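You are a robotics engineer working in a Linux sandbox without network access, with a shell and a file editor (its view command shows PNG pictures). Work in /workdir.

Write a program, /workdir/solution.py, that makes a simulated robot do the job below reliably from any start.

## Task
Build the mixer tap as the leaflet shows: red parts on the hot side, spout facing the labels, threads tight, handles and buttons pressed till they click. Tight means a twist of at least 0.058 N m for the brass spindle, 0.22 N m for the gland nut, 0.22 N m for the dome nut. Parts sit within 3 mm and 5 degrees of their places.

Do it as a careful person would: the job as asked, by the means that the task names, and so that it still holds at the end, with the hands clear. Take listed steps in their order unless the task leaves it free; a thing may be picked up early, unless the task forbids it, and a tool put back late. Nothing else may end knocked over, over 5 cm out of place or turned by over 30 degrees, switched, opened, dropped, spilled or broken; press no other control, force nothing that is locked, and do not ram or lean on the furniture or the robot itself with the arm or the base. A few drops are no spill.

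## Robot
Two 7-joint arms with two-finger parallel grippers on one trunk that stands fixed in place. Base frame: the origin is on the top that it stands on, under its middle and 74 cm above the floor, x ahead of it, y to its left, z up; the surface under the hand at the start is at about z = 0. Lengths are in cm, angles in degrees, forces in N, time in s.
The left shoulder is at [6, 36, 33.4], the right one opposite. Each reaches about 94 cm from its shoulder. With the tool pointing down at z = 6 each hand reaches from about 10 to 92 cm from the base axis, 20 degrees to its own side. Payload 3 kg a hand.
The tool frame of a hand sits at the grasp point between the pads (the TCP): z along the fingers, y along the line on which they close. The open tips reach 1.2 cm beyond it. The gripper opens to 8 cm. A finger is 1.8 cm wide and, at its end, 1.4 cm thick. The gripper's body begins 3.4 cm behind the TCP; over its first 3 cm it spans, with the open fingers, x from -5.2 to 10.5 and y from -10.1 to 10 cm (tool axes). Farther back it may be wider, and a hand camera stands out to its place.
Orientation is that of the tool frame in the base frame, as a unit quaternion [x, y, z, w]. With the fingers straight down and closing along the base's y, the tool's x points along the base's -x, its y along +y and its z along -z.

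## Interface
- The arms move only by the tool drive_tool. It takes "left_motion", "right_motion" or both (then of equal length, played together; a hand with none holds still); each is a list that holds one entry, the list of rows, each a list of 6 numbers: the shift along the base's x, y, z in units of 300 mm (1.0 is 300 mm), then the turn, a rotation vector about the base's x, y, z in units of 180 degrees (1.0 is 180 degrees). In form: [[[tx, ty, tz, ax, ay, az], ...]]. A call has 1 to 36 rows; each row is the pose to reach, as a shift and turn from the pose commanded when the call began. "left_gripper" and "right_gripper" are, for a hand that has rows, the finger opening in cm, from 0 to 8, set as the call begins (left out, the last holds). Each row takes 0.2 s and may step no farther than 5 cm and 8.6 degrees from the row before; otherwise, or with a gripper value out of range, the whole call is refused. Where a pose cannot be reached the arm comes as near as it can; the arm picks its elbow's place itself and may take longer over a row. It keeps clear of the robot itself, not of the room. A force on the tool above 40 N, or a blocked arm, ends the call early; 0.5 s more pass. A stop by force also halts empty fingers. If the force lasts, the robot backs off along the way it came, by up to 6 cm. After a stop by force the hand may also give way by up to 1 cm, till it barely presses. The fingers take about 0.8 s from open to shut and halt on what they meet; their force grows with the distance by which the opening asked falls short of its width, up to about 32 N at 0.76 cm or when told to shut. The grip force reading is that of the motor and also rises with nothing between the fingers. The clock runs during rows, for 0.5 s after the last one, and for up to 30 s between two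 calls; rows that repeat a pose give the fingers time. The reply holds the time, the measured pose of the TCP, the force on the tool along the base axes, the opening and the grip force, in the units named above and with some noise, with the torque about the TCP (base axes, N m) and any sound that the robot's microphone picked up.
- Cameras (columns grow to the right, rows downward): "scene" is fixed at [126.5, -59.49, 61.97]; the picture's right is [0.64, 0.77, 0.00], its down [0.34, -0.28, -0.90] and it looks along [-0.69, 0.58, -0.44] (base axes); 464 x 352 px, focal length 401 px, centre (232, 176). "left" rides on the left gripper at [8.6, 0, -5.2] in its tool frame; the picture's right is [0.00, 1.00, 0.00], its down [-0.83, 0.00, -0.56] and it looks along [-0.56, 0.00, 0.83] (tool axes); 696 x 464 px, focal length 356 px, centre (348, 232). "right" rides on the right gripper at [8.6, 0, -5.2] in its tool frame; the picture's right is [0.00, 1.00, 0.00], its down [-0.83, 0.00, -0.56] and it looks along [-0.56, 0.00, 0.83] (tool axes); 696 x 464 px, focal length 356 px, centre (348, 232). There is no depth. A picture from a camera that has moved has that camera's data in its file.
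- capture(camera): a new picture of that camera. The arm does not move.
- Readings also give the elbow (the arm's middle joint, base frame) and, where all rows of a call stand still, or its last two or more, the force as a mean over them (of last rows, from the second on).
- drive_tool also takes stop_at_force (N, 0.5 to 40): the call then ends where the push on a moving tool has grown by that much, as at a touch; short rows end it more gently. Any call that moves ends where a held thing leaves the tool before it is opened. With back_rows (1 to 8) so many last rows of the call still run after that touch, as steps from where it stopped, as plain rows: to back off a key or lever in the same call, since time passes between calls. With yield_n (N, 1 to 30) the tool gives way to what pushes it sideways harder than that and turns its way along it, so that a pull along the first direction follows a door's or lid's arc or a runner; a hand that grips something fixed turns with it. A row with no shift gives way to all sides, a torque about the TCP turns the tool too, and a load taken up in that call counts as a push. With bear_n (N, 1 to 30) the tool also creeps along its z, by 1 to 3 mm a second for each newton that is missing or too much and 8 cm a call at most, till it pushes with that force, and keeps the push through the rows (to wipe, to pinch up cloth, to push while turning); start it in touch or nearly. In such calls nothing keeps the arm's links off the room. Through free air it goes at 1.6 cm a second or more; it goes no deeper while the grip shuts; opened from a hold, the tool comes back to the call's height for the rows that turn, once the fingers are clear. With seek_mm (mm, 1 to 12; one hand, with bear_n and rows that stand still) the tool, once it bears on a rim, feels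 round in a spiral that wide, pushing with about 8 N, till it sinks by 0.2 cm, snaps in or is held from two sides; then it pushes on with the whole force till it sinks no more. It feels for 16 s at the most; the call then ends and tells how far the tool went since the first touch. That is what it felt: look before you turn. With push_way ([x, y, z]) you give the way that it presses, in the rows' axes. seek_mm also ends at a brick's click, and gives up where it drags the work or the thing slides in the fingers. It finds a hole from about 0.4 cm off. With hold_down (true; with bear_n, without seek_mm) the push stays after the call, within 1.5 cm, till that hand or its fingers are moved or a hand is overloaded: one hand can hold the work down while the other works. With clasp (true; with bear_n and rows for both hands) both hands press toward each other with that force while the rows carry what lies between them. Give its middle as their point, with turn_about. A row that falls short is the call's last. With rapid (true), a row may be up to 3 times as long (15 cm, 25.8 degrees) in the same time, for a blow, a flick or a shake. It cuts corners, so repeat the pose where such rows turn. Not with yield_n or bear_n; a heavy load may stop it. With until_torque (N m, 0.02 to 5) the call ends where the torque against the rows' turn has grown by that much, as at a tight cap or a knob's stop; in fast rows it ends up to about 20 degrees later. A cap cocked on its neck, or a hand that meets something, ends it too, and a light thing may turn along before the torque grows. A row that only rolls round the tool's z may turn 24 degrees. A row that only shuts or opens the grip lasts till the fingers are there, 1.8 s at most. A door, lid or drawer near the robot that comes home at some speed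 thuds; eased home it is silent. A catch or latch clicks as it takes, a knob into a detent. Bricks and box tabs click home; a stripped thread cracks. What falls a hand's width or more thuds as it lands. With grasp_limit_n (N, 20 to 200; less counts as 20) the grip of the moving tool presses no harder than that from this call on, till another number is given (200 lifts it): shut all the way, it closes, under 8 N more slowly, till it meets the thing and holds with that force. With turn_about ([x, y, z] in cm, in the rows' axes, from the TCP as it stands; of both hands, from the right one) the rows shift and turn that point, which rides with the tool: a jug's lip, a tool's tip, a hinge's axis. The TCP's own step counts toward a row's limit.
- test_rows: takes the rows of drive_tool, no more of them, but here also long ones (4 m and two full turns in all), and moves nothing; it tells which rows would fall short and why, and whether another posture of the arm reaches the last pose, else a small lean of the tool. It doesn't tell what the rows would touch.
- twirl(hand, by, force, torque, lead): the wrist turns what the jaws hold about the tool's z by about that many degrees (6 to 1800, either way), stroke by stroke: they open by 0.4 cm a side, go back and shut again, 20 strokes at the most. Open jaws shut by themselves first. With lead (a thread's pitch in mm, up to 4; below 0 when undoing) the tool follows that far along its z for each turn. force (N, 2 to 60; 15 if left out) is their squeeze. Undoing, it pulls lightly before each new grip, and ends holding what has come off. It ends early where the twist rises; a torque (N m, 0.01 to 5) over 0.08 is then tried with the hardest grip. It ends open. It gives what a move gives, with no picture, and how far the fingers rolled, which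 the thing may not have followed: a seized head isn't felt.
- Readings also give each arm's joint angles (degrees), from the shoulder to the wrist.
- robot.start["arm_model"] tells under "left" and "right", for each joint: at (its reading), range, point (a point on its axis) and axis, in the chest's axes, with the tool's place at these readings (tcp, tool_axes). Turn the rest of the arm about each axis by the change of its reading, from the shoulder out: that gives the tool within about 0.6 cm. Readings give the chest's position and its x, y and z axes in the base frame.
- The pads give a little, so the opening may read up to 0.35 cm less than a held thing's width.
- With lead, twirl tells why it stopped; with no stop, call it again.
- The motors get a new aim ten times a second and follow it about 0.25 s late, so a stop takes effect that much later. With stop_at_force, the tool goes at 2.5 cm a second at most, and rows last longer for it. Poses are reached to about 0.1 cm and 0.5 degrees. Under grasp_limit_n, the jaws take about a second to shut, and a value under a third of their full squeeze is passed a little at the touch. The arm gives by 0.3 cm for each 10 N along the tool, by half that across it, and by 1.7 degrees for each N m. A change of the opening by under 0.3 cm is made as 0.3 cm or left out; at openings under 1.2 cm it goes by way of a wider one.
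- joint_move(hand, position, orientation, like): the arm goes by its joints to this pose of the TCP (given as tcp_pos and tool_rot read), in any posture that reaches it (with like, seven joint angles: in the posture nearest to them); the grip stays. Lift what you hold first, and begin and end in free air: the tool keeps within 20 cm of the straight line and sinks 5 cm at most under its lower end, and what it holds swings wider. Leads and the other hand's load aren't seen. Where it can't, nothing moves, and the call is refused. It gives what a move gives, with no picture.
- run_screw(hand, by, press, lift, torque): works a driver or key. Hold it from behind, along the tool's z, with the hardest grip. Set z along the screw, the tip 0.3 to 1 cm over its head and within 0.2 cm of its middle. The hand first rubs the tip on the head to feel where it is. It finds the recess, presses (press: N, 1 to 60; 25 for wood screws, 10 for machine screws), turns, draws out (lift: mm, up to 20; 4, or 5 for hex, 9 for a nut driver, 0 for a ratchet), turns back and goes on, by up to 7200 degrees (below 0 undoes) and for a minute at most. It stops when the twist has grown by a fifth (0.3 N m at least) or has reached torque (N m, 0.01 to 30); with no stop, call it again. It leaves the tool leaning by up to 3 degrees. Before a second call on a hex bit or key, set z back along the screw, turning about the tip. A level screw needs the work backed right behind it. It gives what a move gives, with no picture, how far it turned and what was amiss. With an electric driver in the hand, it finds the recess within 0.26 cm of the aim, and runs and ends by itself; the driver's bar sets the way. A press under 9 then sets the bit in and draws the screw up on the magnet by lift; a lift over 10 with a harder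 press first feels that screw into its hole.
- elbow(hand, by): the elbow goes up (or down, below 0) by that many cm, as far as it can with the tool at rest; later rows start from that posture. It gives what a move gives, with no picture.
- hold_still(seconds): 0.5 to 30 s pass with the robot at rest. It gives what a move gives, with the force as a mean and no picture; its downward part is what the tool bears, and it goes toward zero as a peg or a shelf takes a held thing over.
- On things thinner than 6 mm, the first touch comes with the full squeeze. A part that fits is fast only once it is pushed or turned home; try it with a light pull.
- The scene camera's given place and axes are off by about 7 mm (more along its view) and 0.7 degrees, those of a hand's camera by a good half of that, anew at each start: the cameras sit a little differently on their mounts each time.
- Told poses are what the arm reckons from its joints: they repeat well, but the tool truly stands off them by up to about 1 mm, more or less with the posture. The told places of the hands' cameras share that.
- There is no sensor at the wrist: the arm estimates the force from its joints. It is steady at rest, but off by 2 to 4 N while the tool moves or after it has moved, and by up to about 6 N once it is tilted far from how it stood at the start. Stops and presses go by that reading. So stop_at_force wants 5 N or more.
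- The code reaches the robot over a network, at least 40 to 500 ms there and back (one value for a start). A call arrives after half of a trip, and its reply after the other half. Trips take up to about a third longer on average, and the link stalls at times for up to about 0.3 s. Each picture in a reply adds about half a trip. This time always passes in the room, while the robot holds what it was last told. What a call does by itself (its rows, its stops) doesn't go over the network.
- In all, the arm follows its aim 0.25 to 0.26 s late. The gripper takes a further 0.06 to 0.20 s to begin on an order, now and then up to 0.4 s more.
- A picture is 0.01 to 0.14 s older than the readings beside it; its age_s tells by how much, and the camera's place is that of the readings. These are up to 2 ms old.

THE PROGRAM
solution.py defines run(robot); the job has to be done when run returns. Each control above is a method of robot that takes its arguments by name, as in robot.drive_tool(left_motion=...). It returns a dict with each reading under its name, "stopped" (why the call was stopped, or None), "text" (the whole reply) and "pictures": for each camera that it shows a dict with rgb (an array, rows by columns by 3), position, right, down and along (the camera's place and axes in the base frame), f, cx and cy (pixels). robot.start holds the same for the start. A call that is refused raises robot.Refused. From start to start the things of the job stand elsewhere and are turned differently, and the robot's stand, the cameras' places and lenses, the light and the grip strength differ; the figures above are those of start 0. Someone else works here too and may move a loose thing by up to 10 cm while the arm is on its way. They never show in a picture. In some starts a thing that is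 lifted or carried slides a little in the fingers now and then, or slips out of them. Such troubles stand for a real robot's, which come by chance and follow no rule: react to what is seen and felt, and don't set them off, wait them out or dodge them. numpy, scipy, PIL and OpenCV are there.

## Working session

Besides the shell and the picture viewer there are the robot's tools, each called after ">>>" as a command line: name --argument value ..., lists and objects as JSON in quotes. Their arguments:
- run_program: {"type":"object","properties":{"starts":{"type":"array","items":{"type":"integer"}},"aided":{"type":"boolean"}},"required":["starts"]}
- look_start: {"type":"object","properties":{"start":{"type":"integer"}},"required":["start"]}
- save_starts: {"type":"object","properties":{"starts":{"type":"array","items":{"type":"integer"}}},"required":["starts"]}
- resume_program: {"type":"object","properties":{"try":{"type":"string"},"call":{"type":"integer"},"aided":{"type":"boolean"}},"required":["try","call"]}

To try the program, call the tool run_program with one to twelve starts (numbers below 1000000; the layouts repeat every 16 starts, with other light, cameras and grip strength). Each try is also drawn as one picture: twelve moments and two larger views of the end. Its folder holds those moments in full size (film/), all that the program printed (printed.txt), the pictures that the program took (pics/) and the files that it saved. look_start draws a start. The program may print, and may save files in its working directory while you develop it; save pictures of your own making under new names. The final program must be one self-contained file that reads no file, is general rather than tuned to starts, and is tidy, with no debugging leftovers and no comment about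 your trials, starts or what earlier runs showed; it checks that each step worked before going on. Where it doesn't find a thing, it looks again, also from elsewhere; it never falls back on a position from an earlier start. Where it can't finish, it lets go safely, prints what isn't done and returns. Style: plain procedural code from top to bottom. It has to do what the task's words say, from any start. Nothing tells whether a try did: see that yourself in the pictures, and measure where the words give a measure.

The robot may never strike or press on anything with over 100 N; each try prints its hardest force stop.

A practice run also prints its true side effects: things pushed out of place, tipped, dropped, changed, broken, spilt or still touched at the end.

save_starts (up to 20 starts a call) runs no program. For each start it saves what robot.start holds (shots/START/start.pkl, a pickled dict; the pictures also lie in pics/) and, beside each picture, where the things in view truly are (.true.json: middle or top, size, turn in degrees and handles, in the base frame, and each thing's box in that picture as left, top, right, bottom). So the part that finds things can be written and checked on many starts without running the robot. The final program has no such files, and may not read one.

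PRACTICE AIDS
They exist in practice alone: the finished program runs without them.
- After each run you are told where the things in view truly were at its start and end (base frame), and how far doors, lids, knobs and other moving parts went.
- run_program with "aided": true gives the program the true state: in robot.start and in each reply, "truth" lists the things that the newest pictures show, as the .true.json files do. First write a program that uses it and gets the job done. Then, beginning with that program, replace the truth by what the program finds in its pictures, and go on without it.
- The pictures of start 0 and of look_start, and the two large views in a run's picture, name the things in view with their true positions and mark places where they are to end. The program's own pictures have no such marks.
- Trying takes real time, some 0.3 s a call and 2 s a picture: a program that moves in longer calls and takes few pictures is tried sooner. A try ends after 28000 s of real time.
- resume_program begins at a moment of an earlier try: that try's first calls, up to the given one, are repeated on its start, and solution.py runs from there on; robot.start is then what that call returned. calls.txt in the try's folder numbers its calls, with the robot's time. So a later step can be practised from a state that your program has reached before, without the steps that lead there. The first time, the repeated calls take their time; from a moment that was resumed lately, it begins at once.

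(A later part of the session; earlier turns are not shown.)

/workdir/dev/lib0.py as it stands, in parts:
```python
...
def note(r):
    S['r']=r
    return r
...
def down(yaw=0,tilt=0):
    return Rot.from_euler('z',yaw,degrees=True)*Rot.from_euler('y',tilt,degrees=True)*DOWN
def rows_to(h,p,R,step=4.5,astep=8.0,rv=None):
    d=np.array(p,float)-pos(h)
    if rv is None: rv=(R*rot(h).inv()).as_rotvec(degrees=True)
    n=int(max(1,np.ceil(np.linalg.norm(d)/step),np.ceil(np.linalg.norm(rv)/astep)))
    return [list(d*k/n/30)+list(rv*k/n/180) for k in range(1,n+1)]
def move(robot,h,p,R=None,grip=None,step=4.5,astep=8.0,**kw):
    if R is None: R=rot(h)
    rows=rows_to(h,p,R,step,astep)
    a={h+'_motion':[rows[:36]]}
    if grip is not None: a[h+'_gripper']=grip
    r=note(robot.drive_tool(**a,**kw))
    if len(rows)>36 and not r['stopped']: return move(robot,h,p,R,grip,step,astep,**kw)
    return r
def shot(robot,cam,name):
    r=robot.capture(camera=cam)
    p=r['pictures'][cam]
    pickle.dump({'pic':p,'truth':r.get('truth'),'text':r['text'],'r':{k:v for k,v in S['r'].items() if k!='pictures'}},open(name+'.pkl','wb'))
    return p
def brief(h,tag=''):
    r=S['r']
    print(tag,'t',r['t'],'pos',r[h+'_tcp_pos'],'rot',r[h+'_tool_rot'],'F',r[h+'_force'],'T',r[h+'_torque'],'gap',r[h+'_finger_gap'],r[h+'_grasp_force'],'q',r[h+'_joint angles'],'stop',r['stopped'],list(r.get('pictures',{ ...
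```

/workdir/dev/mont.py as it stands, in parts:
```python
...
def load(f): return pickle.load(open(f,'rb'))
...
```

View /workdir/v/a.png

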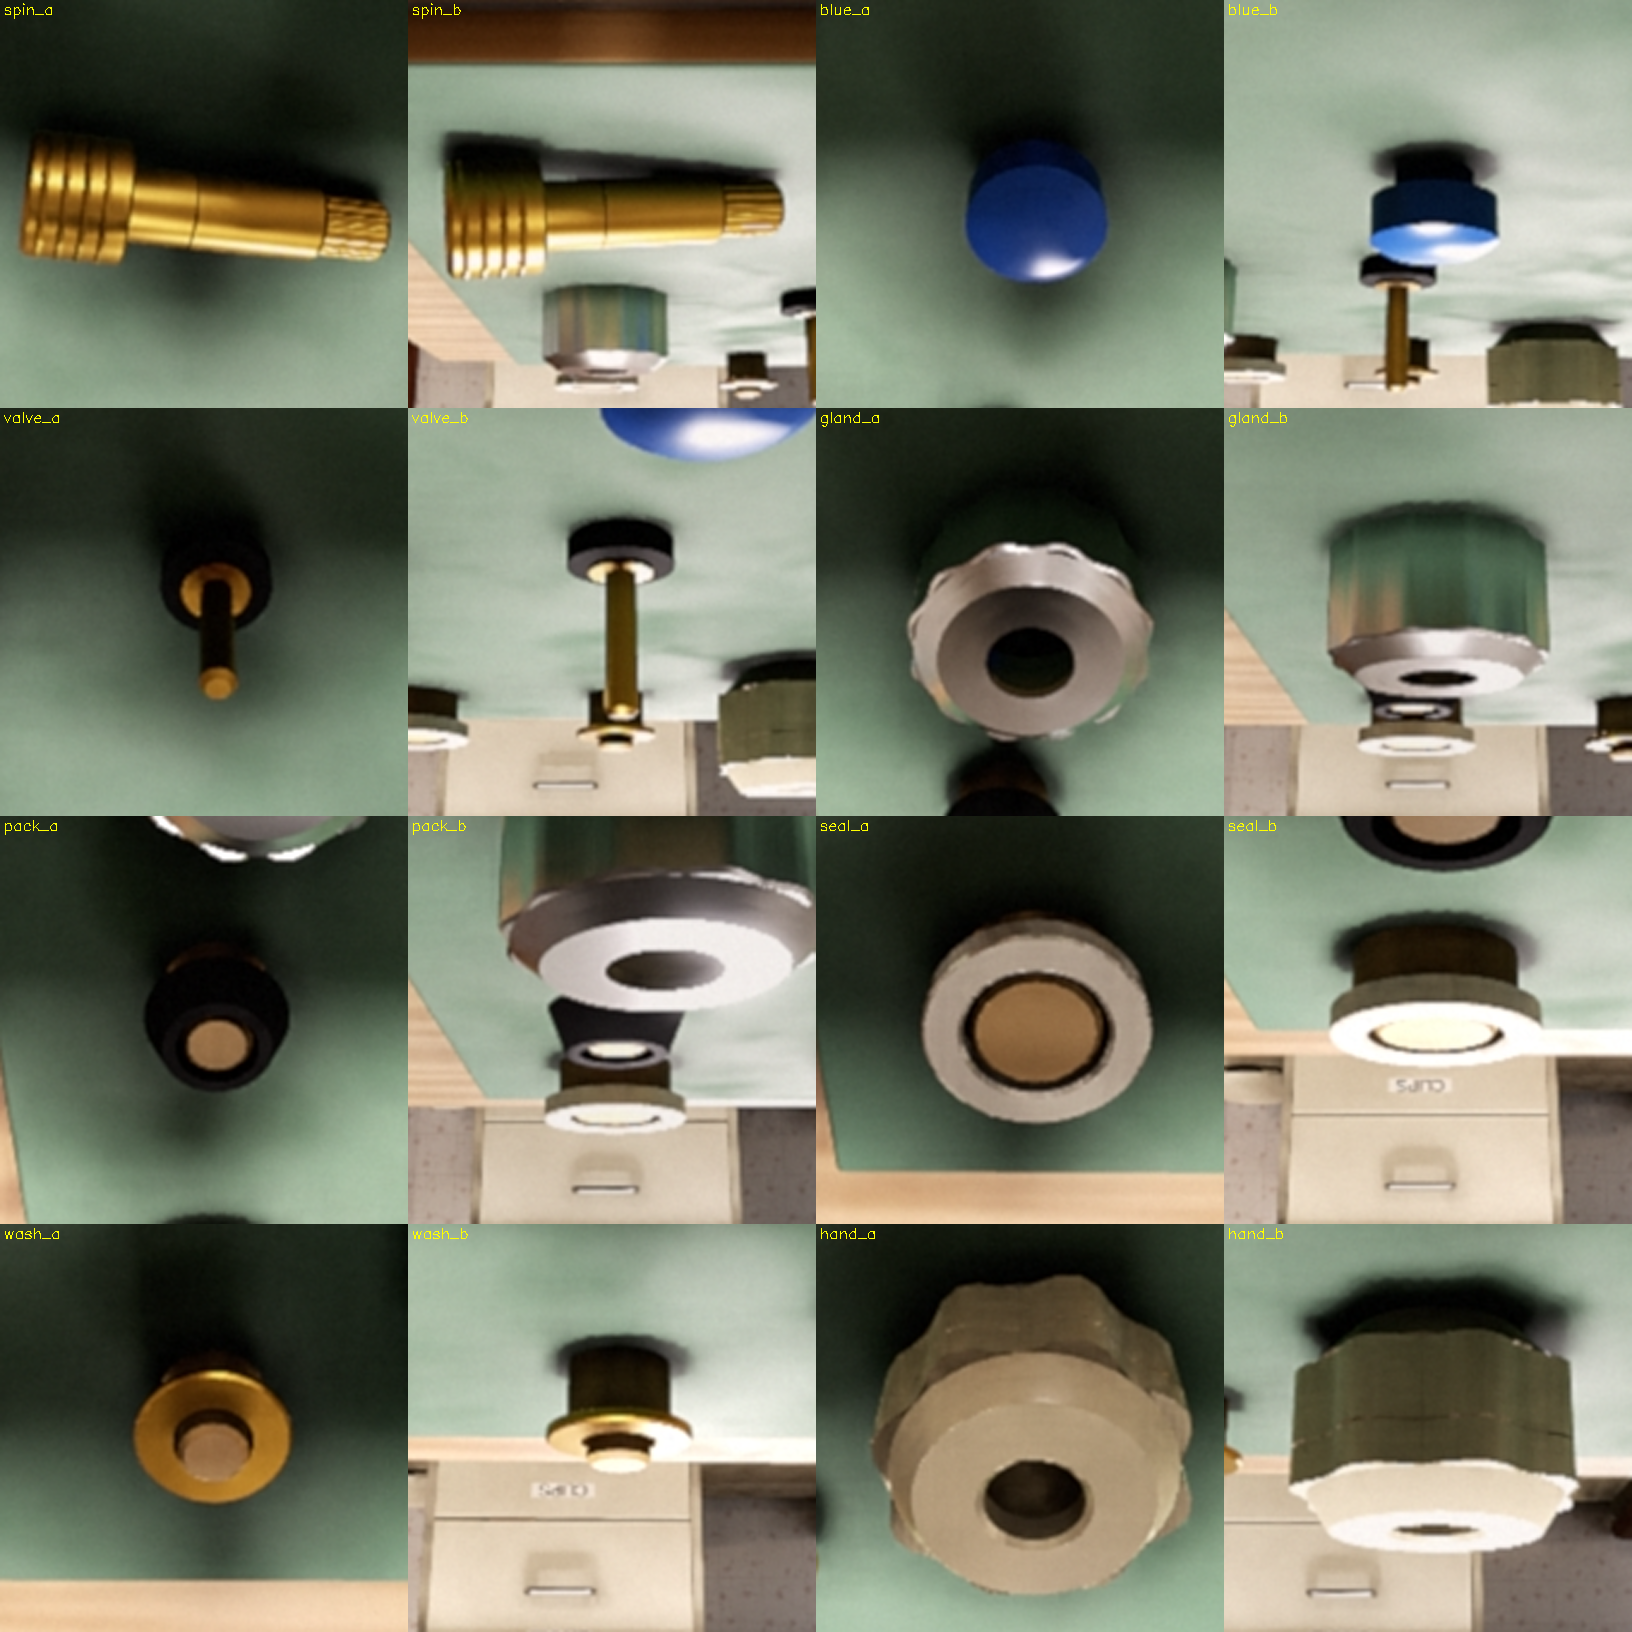

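View /workdir/v/b.png

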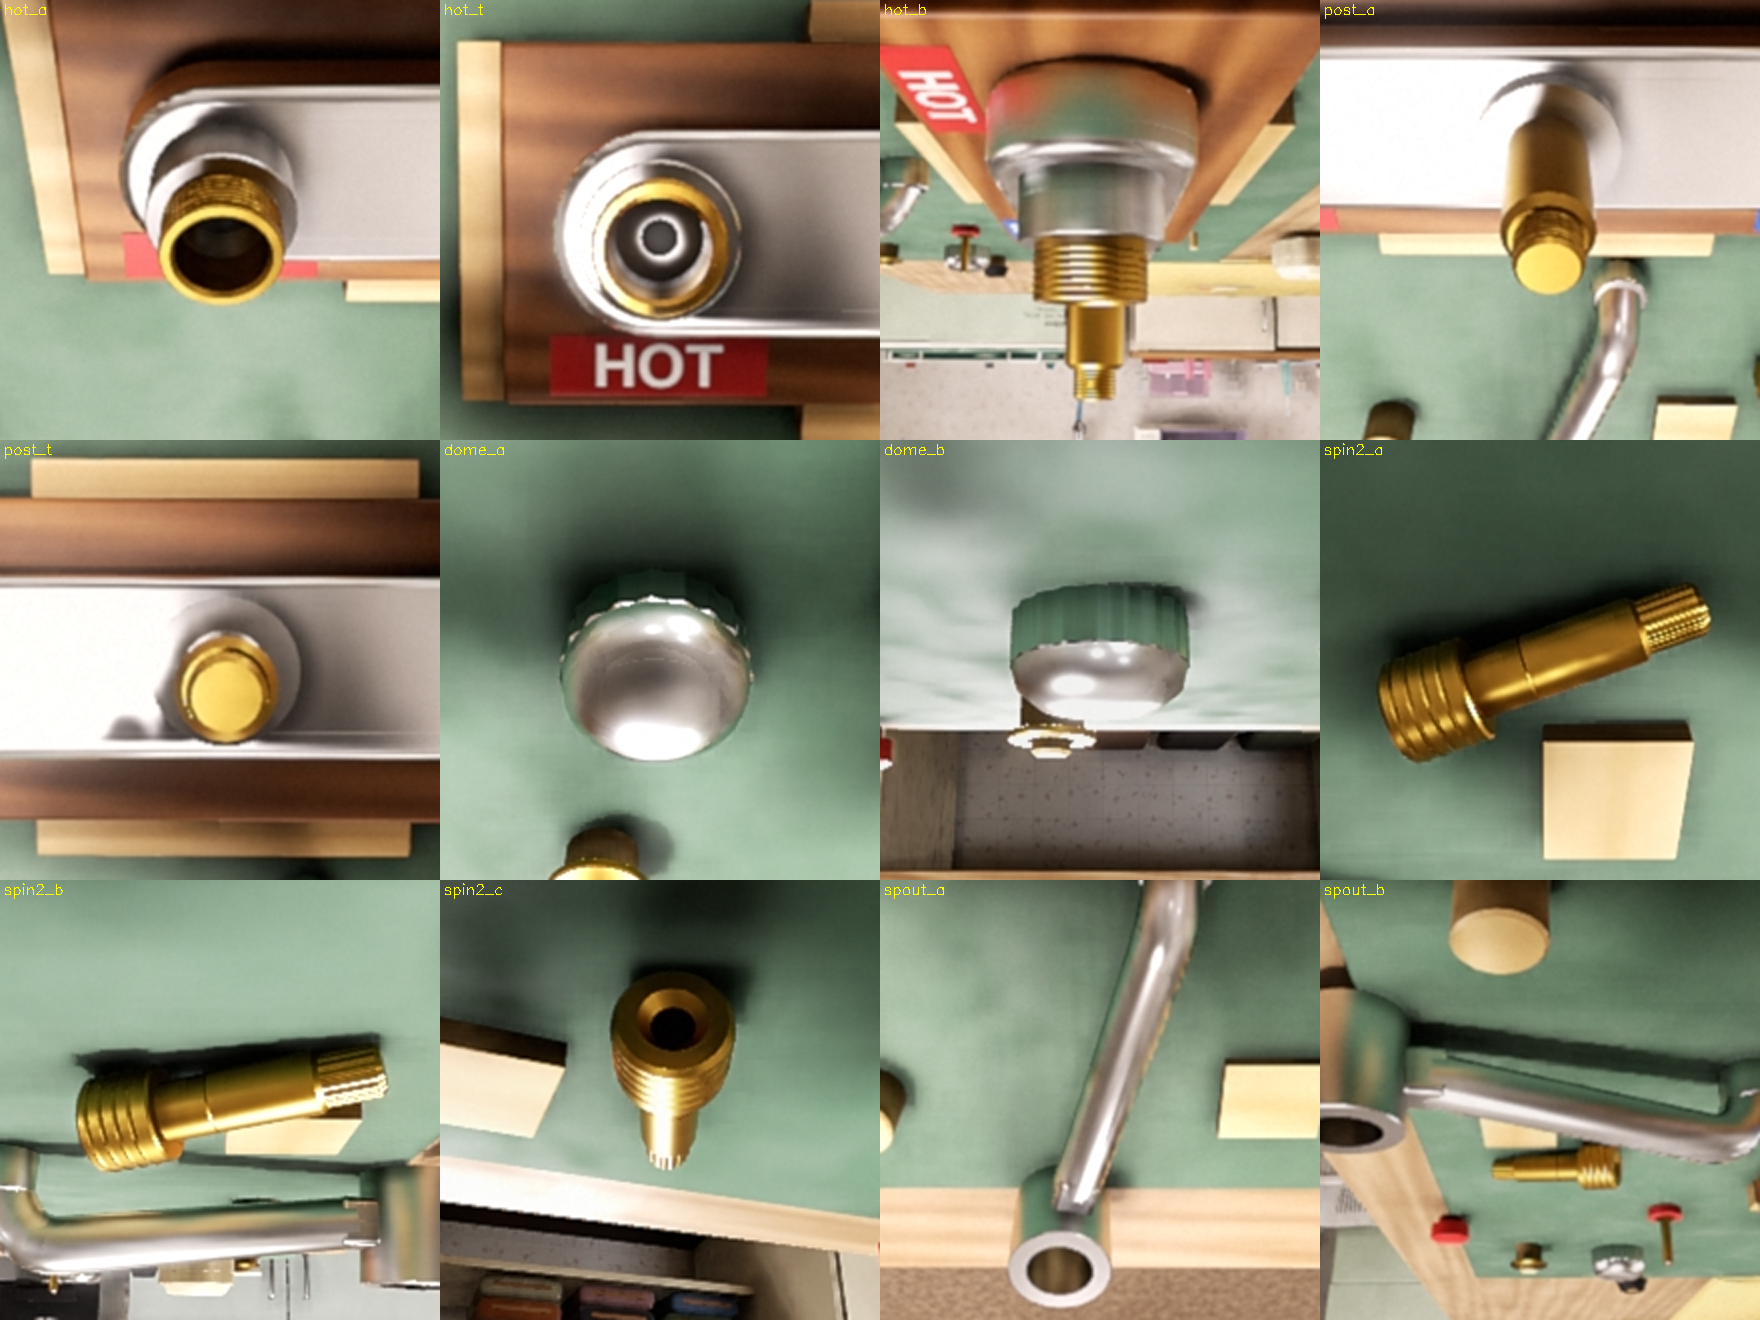

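```bash
cd /workdir && cat > dev/e3.py <<'EOF'
def frame(z,x):
    z=np.array(z,float);z/=np.linalg.norm(z);x=np.array(x,float);x-=z*(x@z);x/=np.linalg.norm(x)
    return Rot.from_matrix(np.c_[x,np.cross(z,x),z])
def run(robot):
    note(robot.start)
    move(robot,'left',[55,25,35],down(0))
    move(robot,'right',[55,-25,35],down(0))
    for g in (8,4,2,0):
        move(robot,'right',[55,-25,35],down(0),grip=g); brief('right'); shot(robot,'right','g%d'%g)
    RA=frame([0,1,-1],[0,-1,-1]); RB=frame([0,-1,-1],[0,1,-1])
    move(robot,'right',[55,-15,32],RA,grip=4); brief('right')
    move(robot,'left',[55,15,32],RB,grip=4); brief('left')
    shot(robot,'scene','s0')
    move(robot,'right',[55,0,32],RA); brief('right')
    for d in (14,10,7,5,4):
        p=np.array([55,0,32])+d*np.array([0,.7071,.7071])
        print(d,robot.test_rows(left_motion=[rows_to('left',p,RB)])['text'])
        r=move(robot,'left',p,RB); brief('left')
        shot(robot,'left','l%d'%d)
    print(r['text'])
    shot(robot,'right','r4');shot(robot,'scene','s1')
    move(robot,'left',[55,15,40],RB)
    RA=frame([0,1,0],[0,0,-1]); RB=frame([0,-1,0],[-1,0,0])
    move(robot,'right',[55,0,35],RA,grip=3); brief('right')
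    move(robot,'left',[55,15,35],RB,grip=5); brief('left')
    for d in (14,8,5,2.5):
        p=np.array([55,d,35])
        print(d,robot.test_rows(left_motion=[rows_to('left',p,RB)])['text'])
        r=move(robot,'left',p,RB); brief('left')
        shot(robot,'left','m%d'%d)
    shot(robot,'right','r5');shot(robot,'scene','s2')
    move(robot,'left',[55,15,35],RB)
    # side and end views of the right hand
    move(robot,'right',[55,-5,30],down(0),grip=4)
    move(robot,'left',[55,12,32],frame([0,-1,-.68],[0,.68,-1])); brief('left')
    move(robot,'left',[55,17,40],frame([0,-1,-.68],[0,.68,-1])); brief('left'); shot(robot,'left','side')
    move(robot,'right',[55,-5,30],down(-90),grip=4); shot(robot,'left','front')
    move(robot,'right',[55,-5,30],down(-45),grip=8); shot(robot,'left','diag')
EOF
cat dev/lib0.py dev/e3.py > solution.py
```

```text
(no output)
```

>>> run_program --starts '[0]'

```text
start 0: the program ran to its end; ended at 61 s after 57 calls; force stops 0; side effects: none; picture: runs/005_start0/film.png
truly, at the start (base frame, cm): red jumper valve middle [59.3, 18.1, 2.5], turned -21.0 degrees; brass washer middle [67.0, -28.5, 2.2], turned 90.0 degrees; cone packing middle [59.5, -35.0, 2.3], turned 90.0 degrees; black jumper valve middle [53.9, -28.5, 2.5], turned 155.0 degrees; brass washer middle [67.0, 26.5, 2.2], turned 90.0 degrees; cone packing middle [59.5, 33.0, 2.3], turned 90.0 degrees; spout seal middle [67.0, -35.0, 2.2], turned 90.0 degrees; swivel spout middle [65.7, 0.1, 2.9], turned -105.0 degrees; brass spindle middle [43.5, -34.1, 1.7], turned 168.0 degrees; gland nut middle [54.5, -34.5, 2.0], turned -150.0 degrees; fluted handle middle [64.0, -23.3, 2.6], turned 96.0 degrees; red index button middle [71.4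, 19.7, 1.7], turned 177.0 degrees; brass spindle middle [65.6, 9.6, 1.7], turned 110.0 degrees; gland nut middle [51.3, 19.6, 2.0], turned 91.0 degrees; fluted handle middle [34.9, 25.2, 1.7], turned -141.0 degrees; blue index button middle [47.4, -27.7, 1.7], turned 146.0 degrees
truly, at the end (base frame, cm): red jumper valve middle [59.3, 18.1, 2.5], turned -21.0 degrees; brass washer middle [67.0, -28.5, 2.2], turned 90.0 degrees; cone packing middle [59.5, -35.0, 2.3], turned 90.0 degrees; black jumper valve middle [53.9, -28.5, 2.5], turned 155.0 degrees; spout seal middle [67.0, -35.0, 2.2], turned 90.0 degrees; swivel spout middle [65.7, 0.1, 2.9], turned -105.0 degrees; brass spindle middle [43.5, -34.1, 1.7], turned 168.0 degrees; gland nut middle [54.5, -34.5, 2.0], turned -150.0 degrees; fluted handle middle [64.0, -23.3, 2.6], turned 96.0 degrees; red index button middle [71.4, 19.7, 1.7], turned 177.0 degrees; brass spindle middle [65.6, 9.6, 1.7], turned 110.0 degrees; gland nut middle [51.3, 19.6, 2.0], turned 91.0 degrees; fluted handle middle [34.9, 25.2, 1.7], turned -141.0 degrees; blue index button middle [47.4, -27.7, 1.7], turned 146.0 degrees; dome nut middle [61.0, 27.8, 1.9], turned -60.0 degrees; mixer body middle [50.5, -1.0, 5.9], turned 90.0 degrees
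top None []
4 every row is in reach
 t 28.0 pos [54.95, 2.72, 34.81] rot [0.653, 0.654, -0.271, 0.269] F [0.2, 0.7, 1.3] T [0.12, -0.15, 0.21] gap 3.99 0.1 q [33.6, 0.2, -7.6, 123.5, 56.7, 49.5, -99.9] stop None []
t: 28.0
left_tcp_pos: [54.95, 2.72, 34.81]
left_tool_rot: [0.653, 0.654, -0.271, 0.269]
left_force: [0.2, 0.7, 1.3]
left_torque: [0.12, -0.15, 0.21]
left_finger_gap: 3.99
left_grasp_force: 0.1
left_joint angles: [33.6, 0.2, -7.6, 123.5, 56.7, 49.5, -99.9]
left_elbow: [13.49, 32.31, 65.0]
right_tcp_pos: [55.04, -0.05, 31.97]
right_tool_rot: [-0.652, 0.655, 0.27, 0.269]
right_force: [-1.3, -1.0, 0.5]
right_torque: [0.05, -0.08, -0.16]
right_finger_gap: 3.99
right_grasp_force: 0.0
right_joint angles: [28.6, 4.4, 0.7, 122.4, 59.4, 45.6, -101.4]
right_elbow: [15.3, -30.81, 64.3]
left joints allow a turn about the tool's z of: [100.0, -210.0]
chest position: [0.0, -0.01, 33.42]
chest axes: [[1.0, 0.0, 0.0], [0.0, 1.0, 0.0], [0.0, 0.0, 1.0]]
 t 33.6 pos [55.02, 0.15, 35.01] rot [-0.501, 0.499, 0.499, 0.501] F [0.4, -1.1, 0.7] T [-0.11, 0.15, -0.26] gap 3.0 0.0 q [20.3, 9.0, -0.6, 126.8, 104.5, 76.6, -137.8] stop None []
 t 36.9 pos [54.91, 15.03, 35.0] rot [0.0, 0.708, -0.706, -0.001] F [2.3, 1.9, 2.7] T [0.21, -0.18, -0.03] gap 5.0 0.1 q [19.3, 5.1, -19.3, 132.5, 91.1, 91.2, -47.3] stop None []
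14 every row is in reach
 t 38.8 pos [55.01, 13.97, 35.03] rot [0.001, 0.708, -0.706, 0.0] F [4.4, 3.7, 0.2] T [0.04, -0.31, -0.25] gap 5.0 0.0 q [19.9, 5.3, -18.5, 132.2, 92.0, 90.2, -47.4] stop None []
8 every row is in reach
 t 40.4 pos [54.99, 8.03, 35.03] rot [-0.001, 0.708, -0.706, 0.002] F [4.5, 3.3, 1.4] T [0.19, -0.42, -0.25] gap 5.0 0.1 q [23.6, 6.0, -14.3, 131.2, 97.9, 84.5, -47.4] stop None []
5 every row is in reach
 t 41.9 pos [55.0, 5.0, 34.98] rot [0.0, -0.705, 0.709, 0.002] F [3.3, 4.4, 2.1] T [0.34, -0.26, -0.03] gap 5.0 0.2 q [25.3, 7.2, -12.3, 129.8, 100.6, 82.5, -47.2] stop None []
2.5 every row is in reach
 t 43.4 pos [55.04, 2.57, 34.97] rot [-0.001, 0.708, -0.707, 0.003] F [3.1, 3.7, 0.3] T [0.14, -0.3, 0.03] gap 5.0 0.0 q [26.8, 7.8, -10.6, 128.7, 103.0, 79.6, -47.5] stop None []
 t 52.6 pos [55.01, 11.93, 31.94] rot [0.626, 0.624, -0.332, 0.329] F [0.7, 1.9, 0.7] T [0.02, -0.09, 0.08] gap 5.0 0.1 q [23.7, -1.3, -10.9, 130.6, 68.0, 60.2, -119.5] stop None []
 t 54.6 pos [55.01, 16.95, 40.0] rot [0.624, 0.626, -0.331, 0.33] F [1.3, 0.8, 0.6] T [-0.03, -0.22, 0.12] gap 5.0 0.1 q [19.9, -8.8, -13.8, 127.7, 59.4, 68.5, -111.2] stop None []
```

```bash
cd /workdir; python3 -c "
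from dev.mont import *
d='runs/005_start0'
ims=[load(f'{d}/{n}.pkl')['pic']['rgb'][:,:,::-1] for n in 'side front l5 m8 g2 m2'.split()]
cv2.imwrite('v/a.png',np.vstack([np.hstack(ims[i:i+2]) for i in (0,2,4)]))
"
```

```text
(no output)
```

View /workdir/v/a.png

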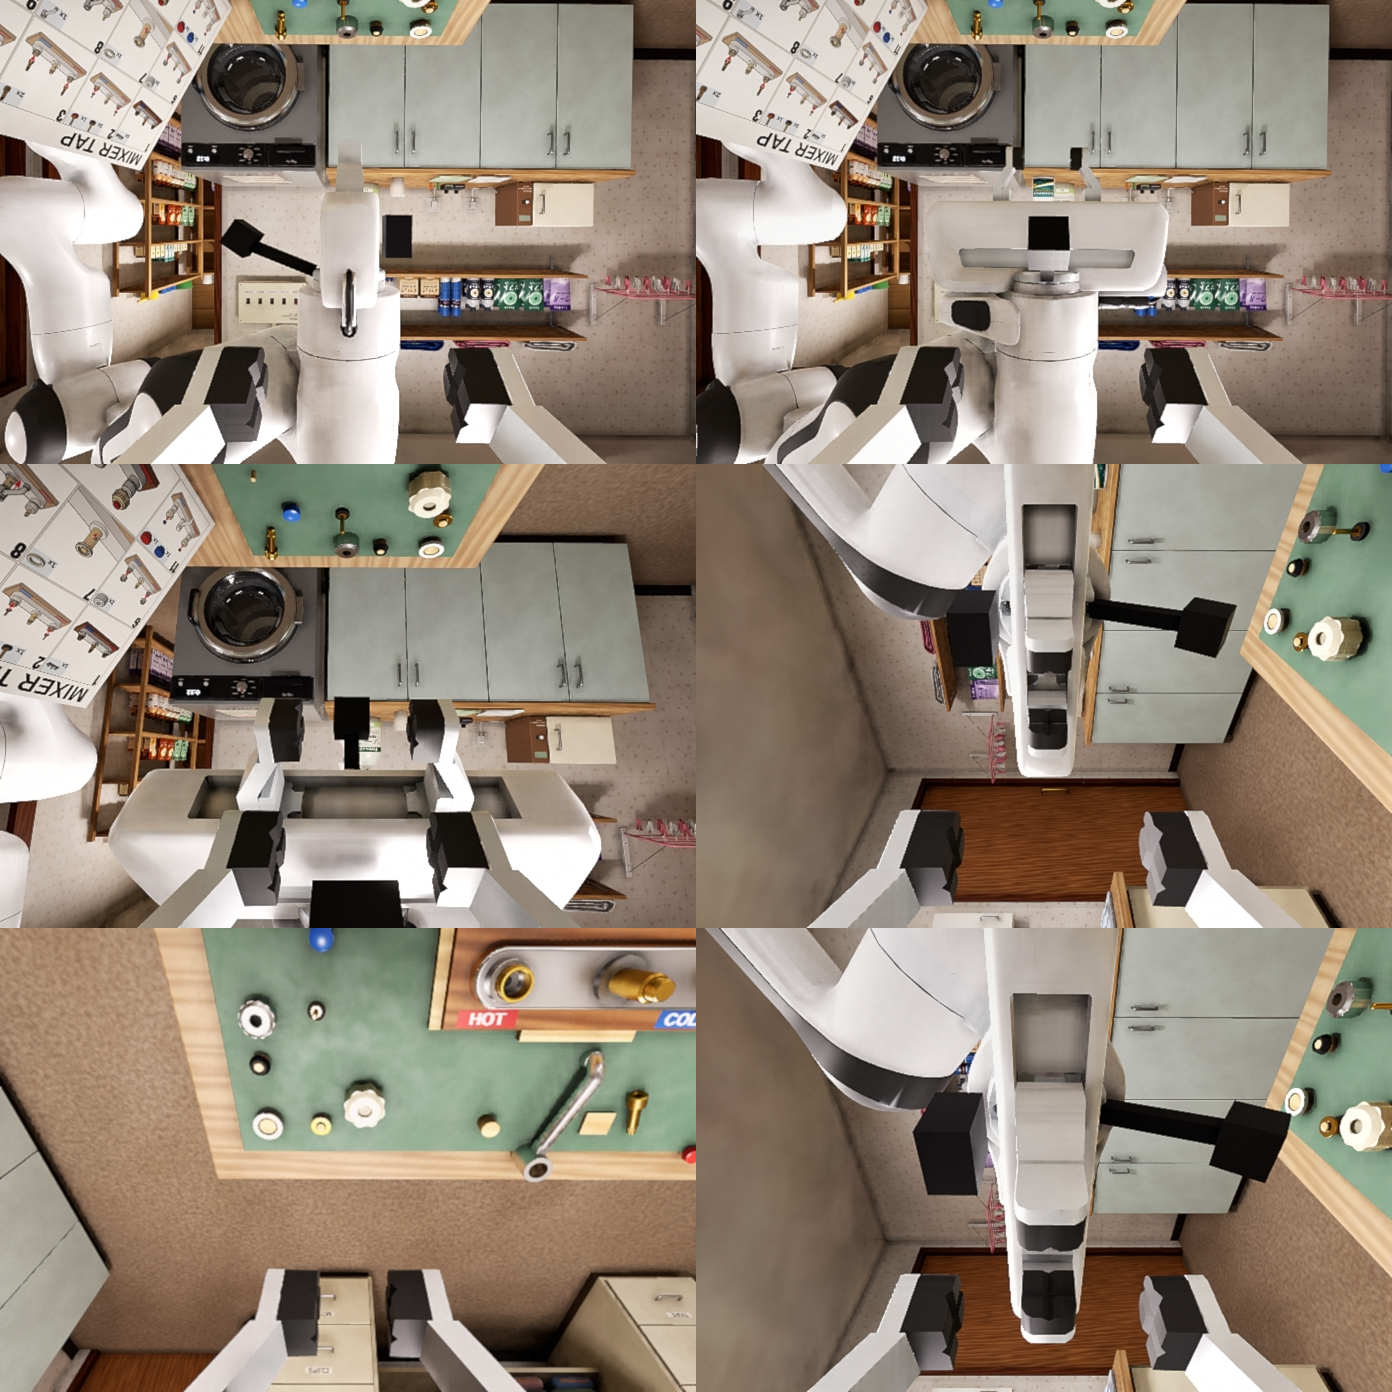

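```bash
cd /workdir; python3 -c "
from dev.mont import *
d='runs/005_start0'
t=[]
for n,c in (('g8',(190,385)),('g4',(270,385)),('g0',(348,385)),('m2',(355,340)),('m5',(355,290)),('l7',(290,250))):
    im=load(f'{d}/{n}.pkl')['pic']['rgb'][:,:,::-1]
    x=im[c[1]-60:c[1]+60,c[0]-60:c[0]+60]
    x=(255*(x/255.)**0.5).astype(np.uint8)
    t.append(cv2.resize(x,None,fx=4,fy=4,interpolation=cv2.INTER_CUBIC))
cv2.imwrite('v/a.png',np.vstack([np.hstack(t[:3]),np.hstack(t[3:])]))
"; head -c 1500 runs/005_start0/printed.txt; cat runs/005_start0/pics/*right.json | head -c 900
```

```text
 t 4.6 pos [55.01, -25.03, 34.97] rot [-0.001, 1.0, 0.0, 0.0] F [-0.1, -1.7, -2.0] T [0.37, -0.01, 0.04] gap 8.0 0.0 q [5.1, -8.6, 7.2, 125.7, 1.2, 62.9, 11.6] stop None []
 t 6.3 pos [54.94, -24.99, 35.05] rot [0.003, 1.0, 0.0, 0.0] F [0.0, -0.5, -0.8] T [0.28, -0.06, -0.1] gap 3.99 0.1 q [5.1, -8.7, 7.2, 125.7, 1.2, 63.0, 12.1] stop None []
 t 7.6 pos [54.94, -25.01, 34.94] rot [-0.001, 1.0, 0.0, 0.0] F [-0.4, 0.0, 0.2] T [0.23, -0.05, -0.1] gap 1.99 0.0 q [5.1, -8.6, 7.2, 125.8, 1.2, 62.8, 11.6] stop None []
 t 9.5 pos [55.08, -25.0, 35.04] rot [-0.001, 1.0, 0.0, 0.0] F [-0.4, -0.2, 0.0] T [0.13, 0.04, -0.09] gap 0.0 25.3 q [5.1, -8.4, 7.2, 125.4, 1.2, 63.0, 11.6] stop None []
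 t 13.2 pos [54.95, -14.99, 32.05] rot [0.653, -0.652, -0.274, -0.272] F [-0.3, -2.7, 1.2] T [0.12, -0.01, -0.18] gap 3.99 0.0 q [20.7, -3.9, -8.7, 131.0, 55.4, 57.0, -111.6] stop None []
 t 16.6 pos [55.0, 14.97, 31.94] rot [0.652, 0.654, -0.271, 0.273] F [1.2, 0.7, -0.3] T [-0.01, 0.06, 0.05] gap 3.99 0.0 q [28.2, -4.1, -15.9, 131.2, 54.9, 56.1, -111.3] stop None []
 t 19.2 pos [55.05, -0.08, 31.98] rot [-0.652, 0.655, 0.27, 0.269] F [-0.4, -0.9, 0.5] T [0.06, 0.02, -0.11] gap 3.99 0.0 q [28.6, 4.3, 0.6, 122.4, 59.4, 45.6, -101.4] stop None []
14 every row is in reach
 t 21.5 pos [55.03, 9.93, 41.88] rot [0.654, 0.653, -0.272, 0.268] F [1.7, 1.1, 0.7] T [-0.08, 0.11, 0.0] gap 3.99 0.1 q [29.7, -8.1, -12.2, 122.6, 48.7, 60.4, -96.0] stop None []
10 every row is in reach
 t 23.6 pos [55.0, 7.13, 39.1{"position": [34.35, -28.73, 31.95], "right": [-0.0003, 1.0, 0.0001], "down": [0.827, 0.0002, 0.5622], "along": [0.5622, 0.0003, -0.827], "f": 355.9, "cx": 348.0, "cy": 232.0, "age_s": 0.048}{"position": [46.38, -25.03, 40.08], "right": [-0.0005, 1.0, 0.0003], "down": [0.827, 0.0002, 0.5622], "along": [0.5622, 0.0005, -0.827], "f": 355.9, "cx": 348.0, "cy": 232.0, "age_s": 0.046}{"position": [46.34, -24.94, 40.18], "right": [0.0084, 1.0, 0.0001], "down": [0.827, -0.0071, 0.5621], "along": [0.5621, -0.0048, -0.827], "f": 355.9, "cx": 348.0, "cy": 232.0, "age_s": 0.047}{"position": [46.33, -25.0, 40.07], "right": [-0.0006, 1.0, 0.0001], "down": [0.827, 0.0005, 0.5622], "along": [0.5622, 0.0004, -0.827], "f": 355.9, "cx": 348.0, "cy": 232.0, "age_s": 0.029}{"position": [46.47, -24.98, 40.17], "right": [-0.0009, 1.0, 0.0002], "down": [0.8269, 0.0007, 0.5623], "along": [0.5623, 0.0005, -0.827
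```

View /workdir/v/a.png

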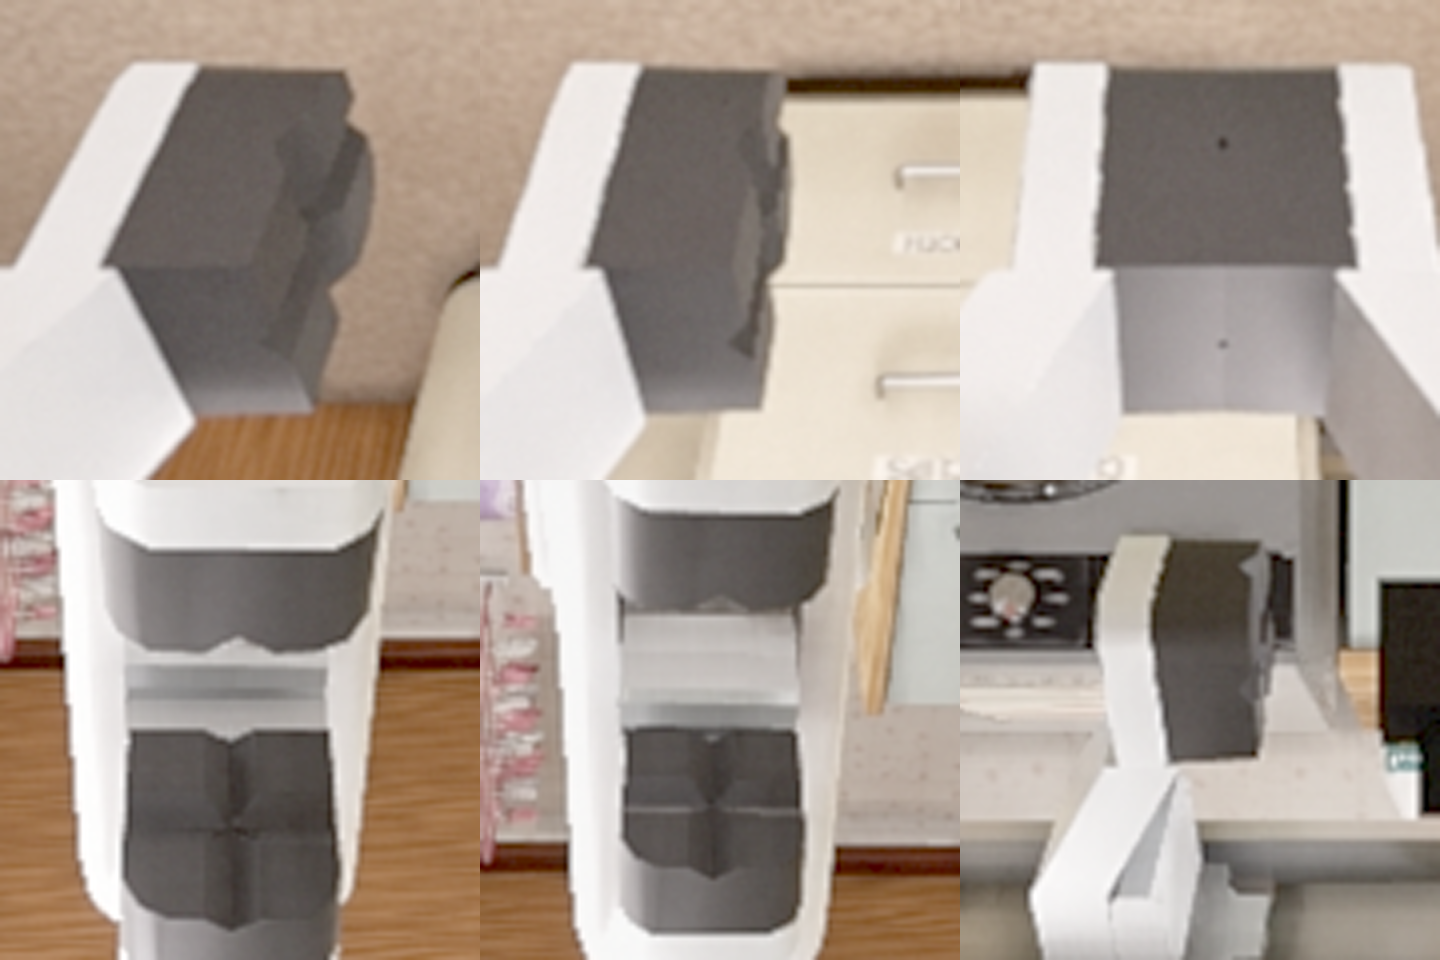

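```bash
cd /workdir; cat > dev/ba.py <<'EOF'
import pickle,cv2,numpy as np,glob,sys,os
from scipy.spatial.transform import Rotation as Rot
from scipy.optimize import least_squares
def cam(p,c):
    R=np.c_[p['right'],p['down'],p['along']]
    R=Rot.from_matrix(R).as_matrix()
    return R@Rot.from_rotvec(c[:3]).as_matrix(), np.array(p['position'])+R@c[3:6]
def rays(p,c,uv):
    R,o=cam(p,c)
    f=p['f']*(1+(c[6] if len(c)>6 else 0))
    d=np.c_[(uv[:,0]-p['cx']+0.5)/f,(uv[:,1]-p['cy']+0.5)/f]
    if len(c)>7: d=d*(1+c[7]*(d**2).sum(1,keepdims=True))
    d=np.c_[d,np.ones(len(uv))]@R.T
    return o,d/np.linalg.norm(d,axis=1,keepdims=True)
def ba(P,npar=6):
    sift=cv2.SIFT_create(contrastThreshold=0.02)
    F=[]
    for p in P:
        g=cv2.cvtColor(p['rgb'],cv2.COLOR_RGB2GRAY)
        m=np.full(g.shape,255,np.uint8); m[335:]=0
        k,d=sift.detectAndCompute(g,m); F.append((np.array([x.pt for x in k])-0.25,d))
    M=[]
    bf=cv2.BFMatcher()
    def res(c,i,j,a,b):
        o1,d1=rays(P[i],c,a);o2,d2=rays(P[j],c,b)
        t=(o2-o1)/np.linalg.norm(o2-o1)
        e=np.cross(d1,d2)@t
        return 356*e/np.sqrt((np.cross(t,d1)**2).sum(1)+(np.cross(t,d2)**2).sum(1))
    for i in range(len(P)):
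        for j in range(i):
            if np.linalg.norm(P[i]['position']-P[j]['position'])<2: continue
            m=[x for x,y in bf.knnMatch(F[i][1],F[j][1],k=2) if x.distance<0.7*y.distance]
            if len(m)<8: continue
            a=F[i][0][[x.queryIdx for x in m]];b=F[j][0][[x.trainIdx for x in m]]
            ok=np.abs(res(np.zeros(6),i,j,a,b))<8
            if ok.sum()>=8: M.append((i,j,a[ok],b[ok]))
    c=np.zeros(npar)
    for s in (2,0.5):
        r=least_squares(lambda c:np.concatenate([res(c,*m) for m in M]),c,loss='cauchy',f_scale=s,x_scale=[.01]*3+[.3]*3+[.01]*(npar-6)); c=r.x
    sd=np.sqrt(np.diag(np.linalg.inv(r.jac.T@r.jac)))*0.4
    print(len(M),len(r.fun),'med',np.median(np.abs(r.fun)).round(3),'rot',np.degrees(c[:3]).round(3),'t',c[3:].round(3),'sd',sd[3:].round(3))
    return c
if __name__=='__main__':
    names=[f for f in sorted(glob.glob('runs/004_start0/*.pkl'))]
    P=[pickle.load(open(f,'rb'))['pic'] for f in names if not any(k in f for k in('dome','spin2'))]
    for n in (6,7,8): c=ba(P,n)
    P=[pickle.load(open(f,'rb'))['pic'] for f in names if any(k in f for k in('dome','spin2'))]
    ba(P)
    P=[pickle.load(open(f,'rb'))['pic'] for f in sorted(glob.glob('runs/003_start0/a*.pkl'))]
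    ba(P)
EOF
python3 dev/ba.py
```

```text
56 2560 med 0.125 rot [ 0.015 -0.02  -0.068] t [-0.628 -0.16  -0.556] sd [0.87  0.054 0.067]
56 2560 med 0.126 rot [ 0.021 -0.017 -0.069] t [-0.631 -0.16  -0.544 -0.   ] sd [0.869 0.054 0.078 0.002]
56 2560 med 0.127 rot [ 0.029 -0.016 -0.07 ] t [-0.607 -0.151 -0.55  -0.001 -0.001] sd [0.867 0.056 0.079 0.002 0.001]Traceback (most recent call last):
  File "/workdir/dev/ba.py", line 48, in <module>
    ba(P)
    ~~^^^
  File "/workdir/dev/ba.py", line 39, in ba
    r=least_squares(lambda c:np.concatenate([res(c,*m) for m in M]),c,loss='cauchy',f_scale=s,x_scale=[.01]*3+[.3]*3+[.01]*(npar-6)); c=r.x
    return func(*args, **kwargs)
    vector_fun = VectorFunction(
        fun_wrapped,
    ...<6 lines>...
        workers=workers
    )
    self._update_fun()
    ~~~~~~~~~~~~~~~~^^
    self.f = self.fun_wrapped(xp_copy(self.x))
             ~~~~~~~~~~~~~~~~^^^^^^^^^^^^^^^^^
    return np.atleast_1d(self.fun(x))
                         ~~~~~~~~^^^
    return self.f(x, *self.args, **self.kwargs)
           ~~~~~~^^^^^^^^^^^^^^^^^^^^^^^^^^^^^^
  File "/workdir/dev/ba.py", line 39, in <lambda>
    r=least_squares(lambda c:np.concatenate([res(c,*m) for m in M]),c,loss='cauchy',f_scale=s,x_scale=[.01]*3+[.3]*3+[.01]*(npar-6)); c=r.x
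                             ~~~~~~~~~~~~~~^^^^^^^^^^^^^^^^^^^^^^^^
ValueError: need at least one array to concatenate
```

```bash
cd /workdir; cat > dev/t1.py <<'EOF'
import pickle,numpy as np,cv2
from scipy.spatial.transform import Rotation as Rot
for s in range(16):
    d=pickle.load(open(f'shots/{s}/start.pkl','rb'))
    o=''
    for h in ('left','right'):
        p=d['pictures'][h]; R=Rot.from_quat(d[h+'_tool_rot'])
        t=R.inv().apply(p['position']-np.array(d[h+'_tcp_pos'])); a=R.inv().apply(p['along']); r=R.inv().apply(p['right'])
        g=p['rgb'].max(2)
        m=(g[300:]<70).astype(np.uint8); n,l,st,c=cv2.connectedComponentsWithStats(cv2.morphologyEx(m,cv2.MORPH_OPEN,np.ones((5,5))))
        bl=[tuple(st[l[y,x]][:4]) for x,y in ((185,80),(520,80))]
        o+=f"{h} {t.round(2)} {np.degrees(np.arctan2(-a[0],a[2])):.2f} {a[1]:.3f} {r[0]:.3f} {[list(map(int,b)) for b in bl]} | "
    print(s,o)
EOF
python3 dev/t1.py
```

```text
0 left [ 8.76 -0.04 -5.23] 34.25 0.000 -0.001 [[139, 48, 76, 92], [289, 42, 287, 100]] | right [ 8.6   0.05 -5.1 ] 34.21 -0.001 -0.002 [[158, 42, 65, 79], [384, 43, 171, 121]] | 
1 left [ 8.59 -0.06 -5.24] 34.18 -0.000 -0.001 [[135, 55, 76, 92], [191, 27, 366, 137]] | right [ 8.63  0.03 -5.15] 34.16 0.000 -0.001 [[127, 50, 132, 106], [405, 50, 199, 114]] | 
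2 left [ 8.67  0.14 -5.22] 34.25 -0.001 -0.002 [[143, 51, 73, 90], [194, 30, 502, 134]] | right [ 8.63 -0.   -5.15] 34.26 -0.001 -0.001 [[139, 54, 74, 91], [393, 54, 167, 104]] | 
3 left [ 8.77 -0.02 -5.24] 34.18 -0.002 -0.002 [[140, 34, 535, 130], [140, 34, 535, 130]] | right [ 8.63  0.02 -5.12] 34.27 -0.001 -0.001 [[148, 32, 72, 88], [412, 34, 160, 130]] | 
4 left [ 8.53 -0.03 -5.26] 34.18 0.001 0.001 [[107, 49, 86, 97], [199, 37, 497, 127]] | right [ 8.67  0.   -5.14] 34.21 0.000 0.000 [[135, 43, 78, 92], [372, 47, 210, 115]] | 
5 left [ 8.58  0.11 -5.24] 34.19 0.001 0.001 [[0, 0, 696, 164], [296, 46, 331, 102]] | right [ 8.67  0.01 -5.13] 34.19 -0.000 0.000 [[145, 44, 103, 120], [395, 44, 159, 108]] | 
6 left [ 8.53  0.05 -5.23] 34.22 0.001 -0.001 [[138, 46, 419, 118], [138, 46, 419, 118]] | right [ 8.62  0.02 -5.14] 34.22 -0.001 -0.001 [[145, 56, 75, 89], [399, 56, 179, 103]] | 
7 left [ 8.51  0.07 -5.25] 34.21 0.000 0.000 [[101, 51, 91, 96], [213, 45, 349, 119]] | right [ 8.65 -0.01 -5.12] 34.20 0.000 0.001 [[0, 0, 696, 164], [405, 56, 140, 95]] | 
8 left [ 8.52  0.09 -5.24] 34.24 0.000 -0.001 [[157, 43, 406, 121], [157, 43, 406, 121]] | right [ 8.64 -0.03 -5.1 ] 34.20 0.001 0.000 [[126, 55, 175, 109], [397, 55, 242, 109]] | 
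9 left [ 8.53 -0.05 -5.24] 34.24 0.001 0.001 [[150, 44, 406, 120], [150, 44, 406, 120]] | right [ 8.68 -0.01 -5.13] 34.27 0.002 0.002 [[136, 34, 76, 87], [386, 37, 184, 127]] | 
10 left [ 8.79 -0.04 -5.23] 34.26 -0.001 -0.001 [[123, 43, 83, 99], [290, 41, 293, 123]] | right [ 8.63  0.04 -5.14] 34.22 -0.001 -0.000 [[142, 55, 74, 87], [397, 57, 170, 100]] | 
11 left [ 8.59 -0.13 -5.23] 34.20 0.002 -0.001 [[156, 52, 71, 92], [319, 24, 331, 140]] | right [ 8.65  0.03 -5.1 ] 34.22 0.001 -0.001 [[102, 0, 179, 164], [430, 49, 206, 115]] | 
12 left [ 8.51  0.08 -5.23] 34.28 0.000 0.001 [[148, 41, 268, 123], [412, 37, 158, 94]] | right [ 8.71 -0.02 -5.1 ] 34.33 0.001 0.001 [[113, 33, 82, 92], [415, 29, 144, 125]] | 
13 left [ 8.64 -0.11 -5.21] 34.23 0.001 0.001 [[117, 61, 85, 103], [210, 55, 367, 109]] | right [ 8.65  0.03 -5.11] 34.22 0.002 0.001 [[169, 37, 62, 76], [406, 37, 144, 114]] | 
14 left [ 8.77 -0.03 -5.23] 34.17 -0.000 0.001 [[151, 38, 402, 126], [151, 38, 402, 126]] | right [ 8.68  0.01 -5.1 ] 34.22 -0.000 0.001 [[125, 27, 78, 86], [395, 24, 155, 126]] | 
15 left [ 8.7  -0.08 -5.24] 34.10 0.000 -0.002 [[119, 48, 84, 100], [208, 31, 488, 133]] | right [ 8.65  0.02 -5.1 ] 34.11 0.001 -0.000 [[150, 29, 70, 81], [0, 0, 696, 164]] | 
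```

```bash
cd /workdir; cat > dev/t1.py <<'EOF'
import pickle,numpy as np,cv2,glob
from scipy.spatial.transform import Rotation as Rot
for f in sorted(glob.glob('runs/004_start0/*.pkl'))[::3]+sorted(glob.glob('runs/005_start0/[glm]*.pkl')):
    D=pickle.load(open(f,'rb')); d=D['r']; p=D['pic']
    h=min(('left','right'),key=lambda h:abs(np.linalg.norm(p['position']-np.array(d[h+'_tcp_pos']))-10.05))
    R=Rot.from_quat(d[h+'_tool_rot'])
    t=R.inv().apply(p['position']-np.array(d[h+'_tcp_pos'])); a=R.inv().apply(p['along']); r=R.inv().apply(p['right'])
    print(f[5:],h,t.round(2),f"{np.degrees(np.arctan2(-a[0],a[2])):.2f} {a[1]:.3f} {r[0]:.3f}",d[h+'_tcp_pos'])
print(D['text'])
EOF
python3 dev/t1.py
```

```text
004_start0/blue_a.pkl right [ 8.64 -0.05 -5.1 ] 34.39 0.003 0.002 [48.81, -27.76, 7.32]
004_start0/cold_c.pkl right [ 8.61  0.01 -5.09] 34.29 -0.002 -0.002 [46.21, 8.94, 20.44]
004_start0/dome_b.pkl left [ 8.66 -0.03 -5.37] 34.15 -0.002 -0.002 [57.11, 28.02, 7.37]
004_start0/hand_a.pkl right [ 8.56 -0.   -5.1 ] 34.38 0.003 -0.000 [65.28, -23.35, 8.1]
004_start0/hot_b.pkl right [ 8.66  0.03 -5.19] 34.10 -0.005 -0.004 [50.08, -17.9, 11.57]
004_start0/pack_a.pkl right [ 8.66  0.02 -5.06] 34.44 0.001 -0.001 [60.77, -35.04, 7.83]
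004_start0/post_c.pkl right [ 8.62 -0.01 -5.12] 34.13 -0.002 0.000 [46.27, -0.98, 23.06]
004_start0/seal_b.pkl right [ 8.65  0.04 -5.13] 34.26 0.000 -0.000 [63.66, -35.01, 7.67]
004_start0/spin2_c.pkl left [ 8.71  0.02 -5.31] 34.17 0.003 0.001 [63.69, 8.89, 7.79]
004_start0/spout_a.pkl right [ 8.66 -0.02 -5.12] 34.31 0.001 -0.001 [62.23, -0.02, 15.94]
004_start0/valve_b.pkl right [ 8.67  0.03 -5.12] 34.10 -0.001 -0.001 [50.52, -28.54, 7.95]
005_start0/g0.pkl right [ 8.61  0.04 -5.13] 34.21 -0.001 -0.001 [55.08, -25.0, 35.04]
005_start0/g2.pkl right [ 8.61  0.03 -5.13] 34.21 -0.001 -0.001 [54.94, -25.01, 34.94]
005_start0/g4.pkl right [ 8.6  -0.   -5.13] 34.20 -0.001 -0.002 [54.94, -24.99, 35.05]
005_start0/g8.pkl right [ 8.63  0.02 -5.11] 34.21 -0.001 -0.001 [55.01, -25.03, 34.97]
005_start0/l10.pkl left [ 8.57 -0.17 -5.2 ] 34.25 -0.001 -0.002 [55.0, 7.13, 39.14]
005_start0/l14.pkl left [ 8.61 -0.14 -5.2 ] 34.18 0.000 -0.001 [55.03, 9.93, 41.88]
005_start0/l4.pkl left [ 8.61 -0.14 -5.22] 34.23 -0.001 -0.002 [54.95, 2.72, 34.81]
005_start0/l5.pkl left [ 8.59 -0.14 -5.18] 34.20 -0.002 -0.001 [54.97, 3.62, 35.54]
005_start0/l7.pkl left [ 8.6  -0.22 -5.23] 34.19 0.001 -0.001 [55.03, 4.93, 36.98]
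005_start0/m14.pkl left [ 8.76 -0.03 -5.17] 34.12 -0.000 -0.002 [55.01, 13.97, 35.03]
005_start0/m2.pkl left [ 8.8  -0.04 -5.17] 34.12 0.001 -0.000 [55.04, 2.57, 34.97]
005_start0/m5.pkl left [ 8.76 -0.04 -5.13] 34.06 0.001 -0.001 [55.0, 5.0, 34.98]
005_start0/m8.pkl left [ 8.78  0.01 -5.18] 34.15 -0.001 -0.002 [54.99, 8.03, 35.03]
taken
```

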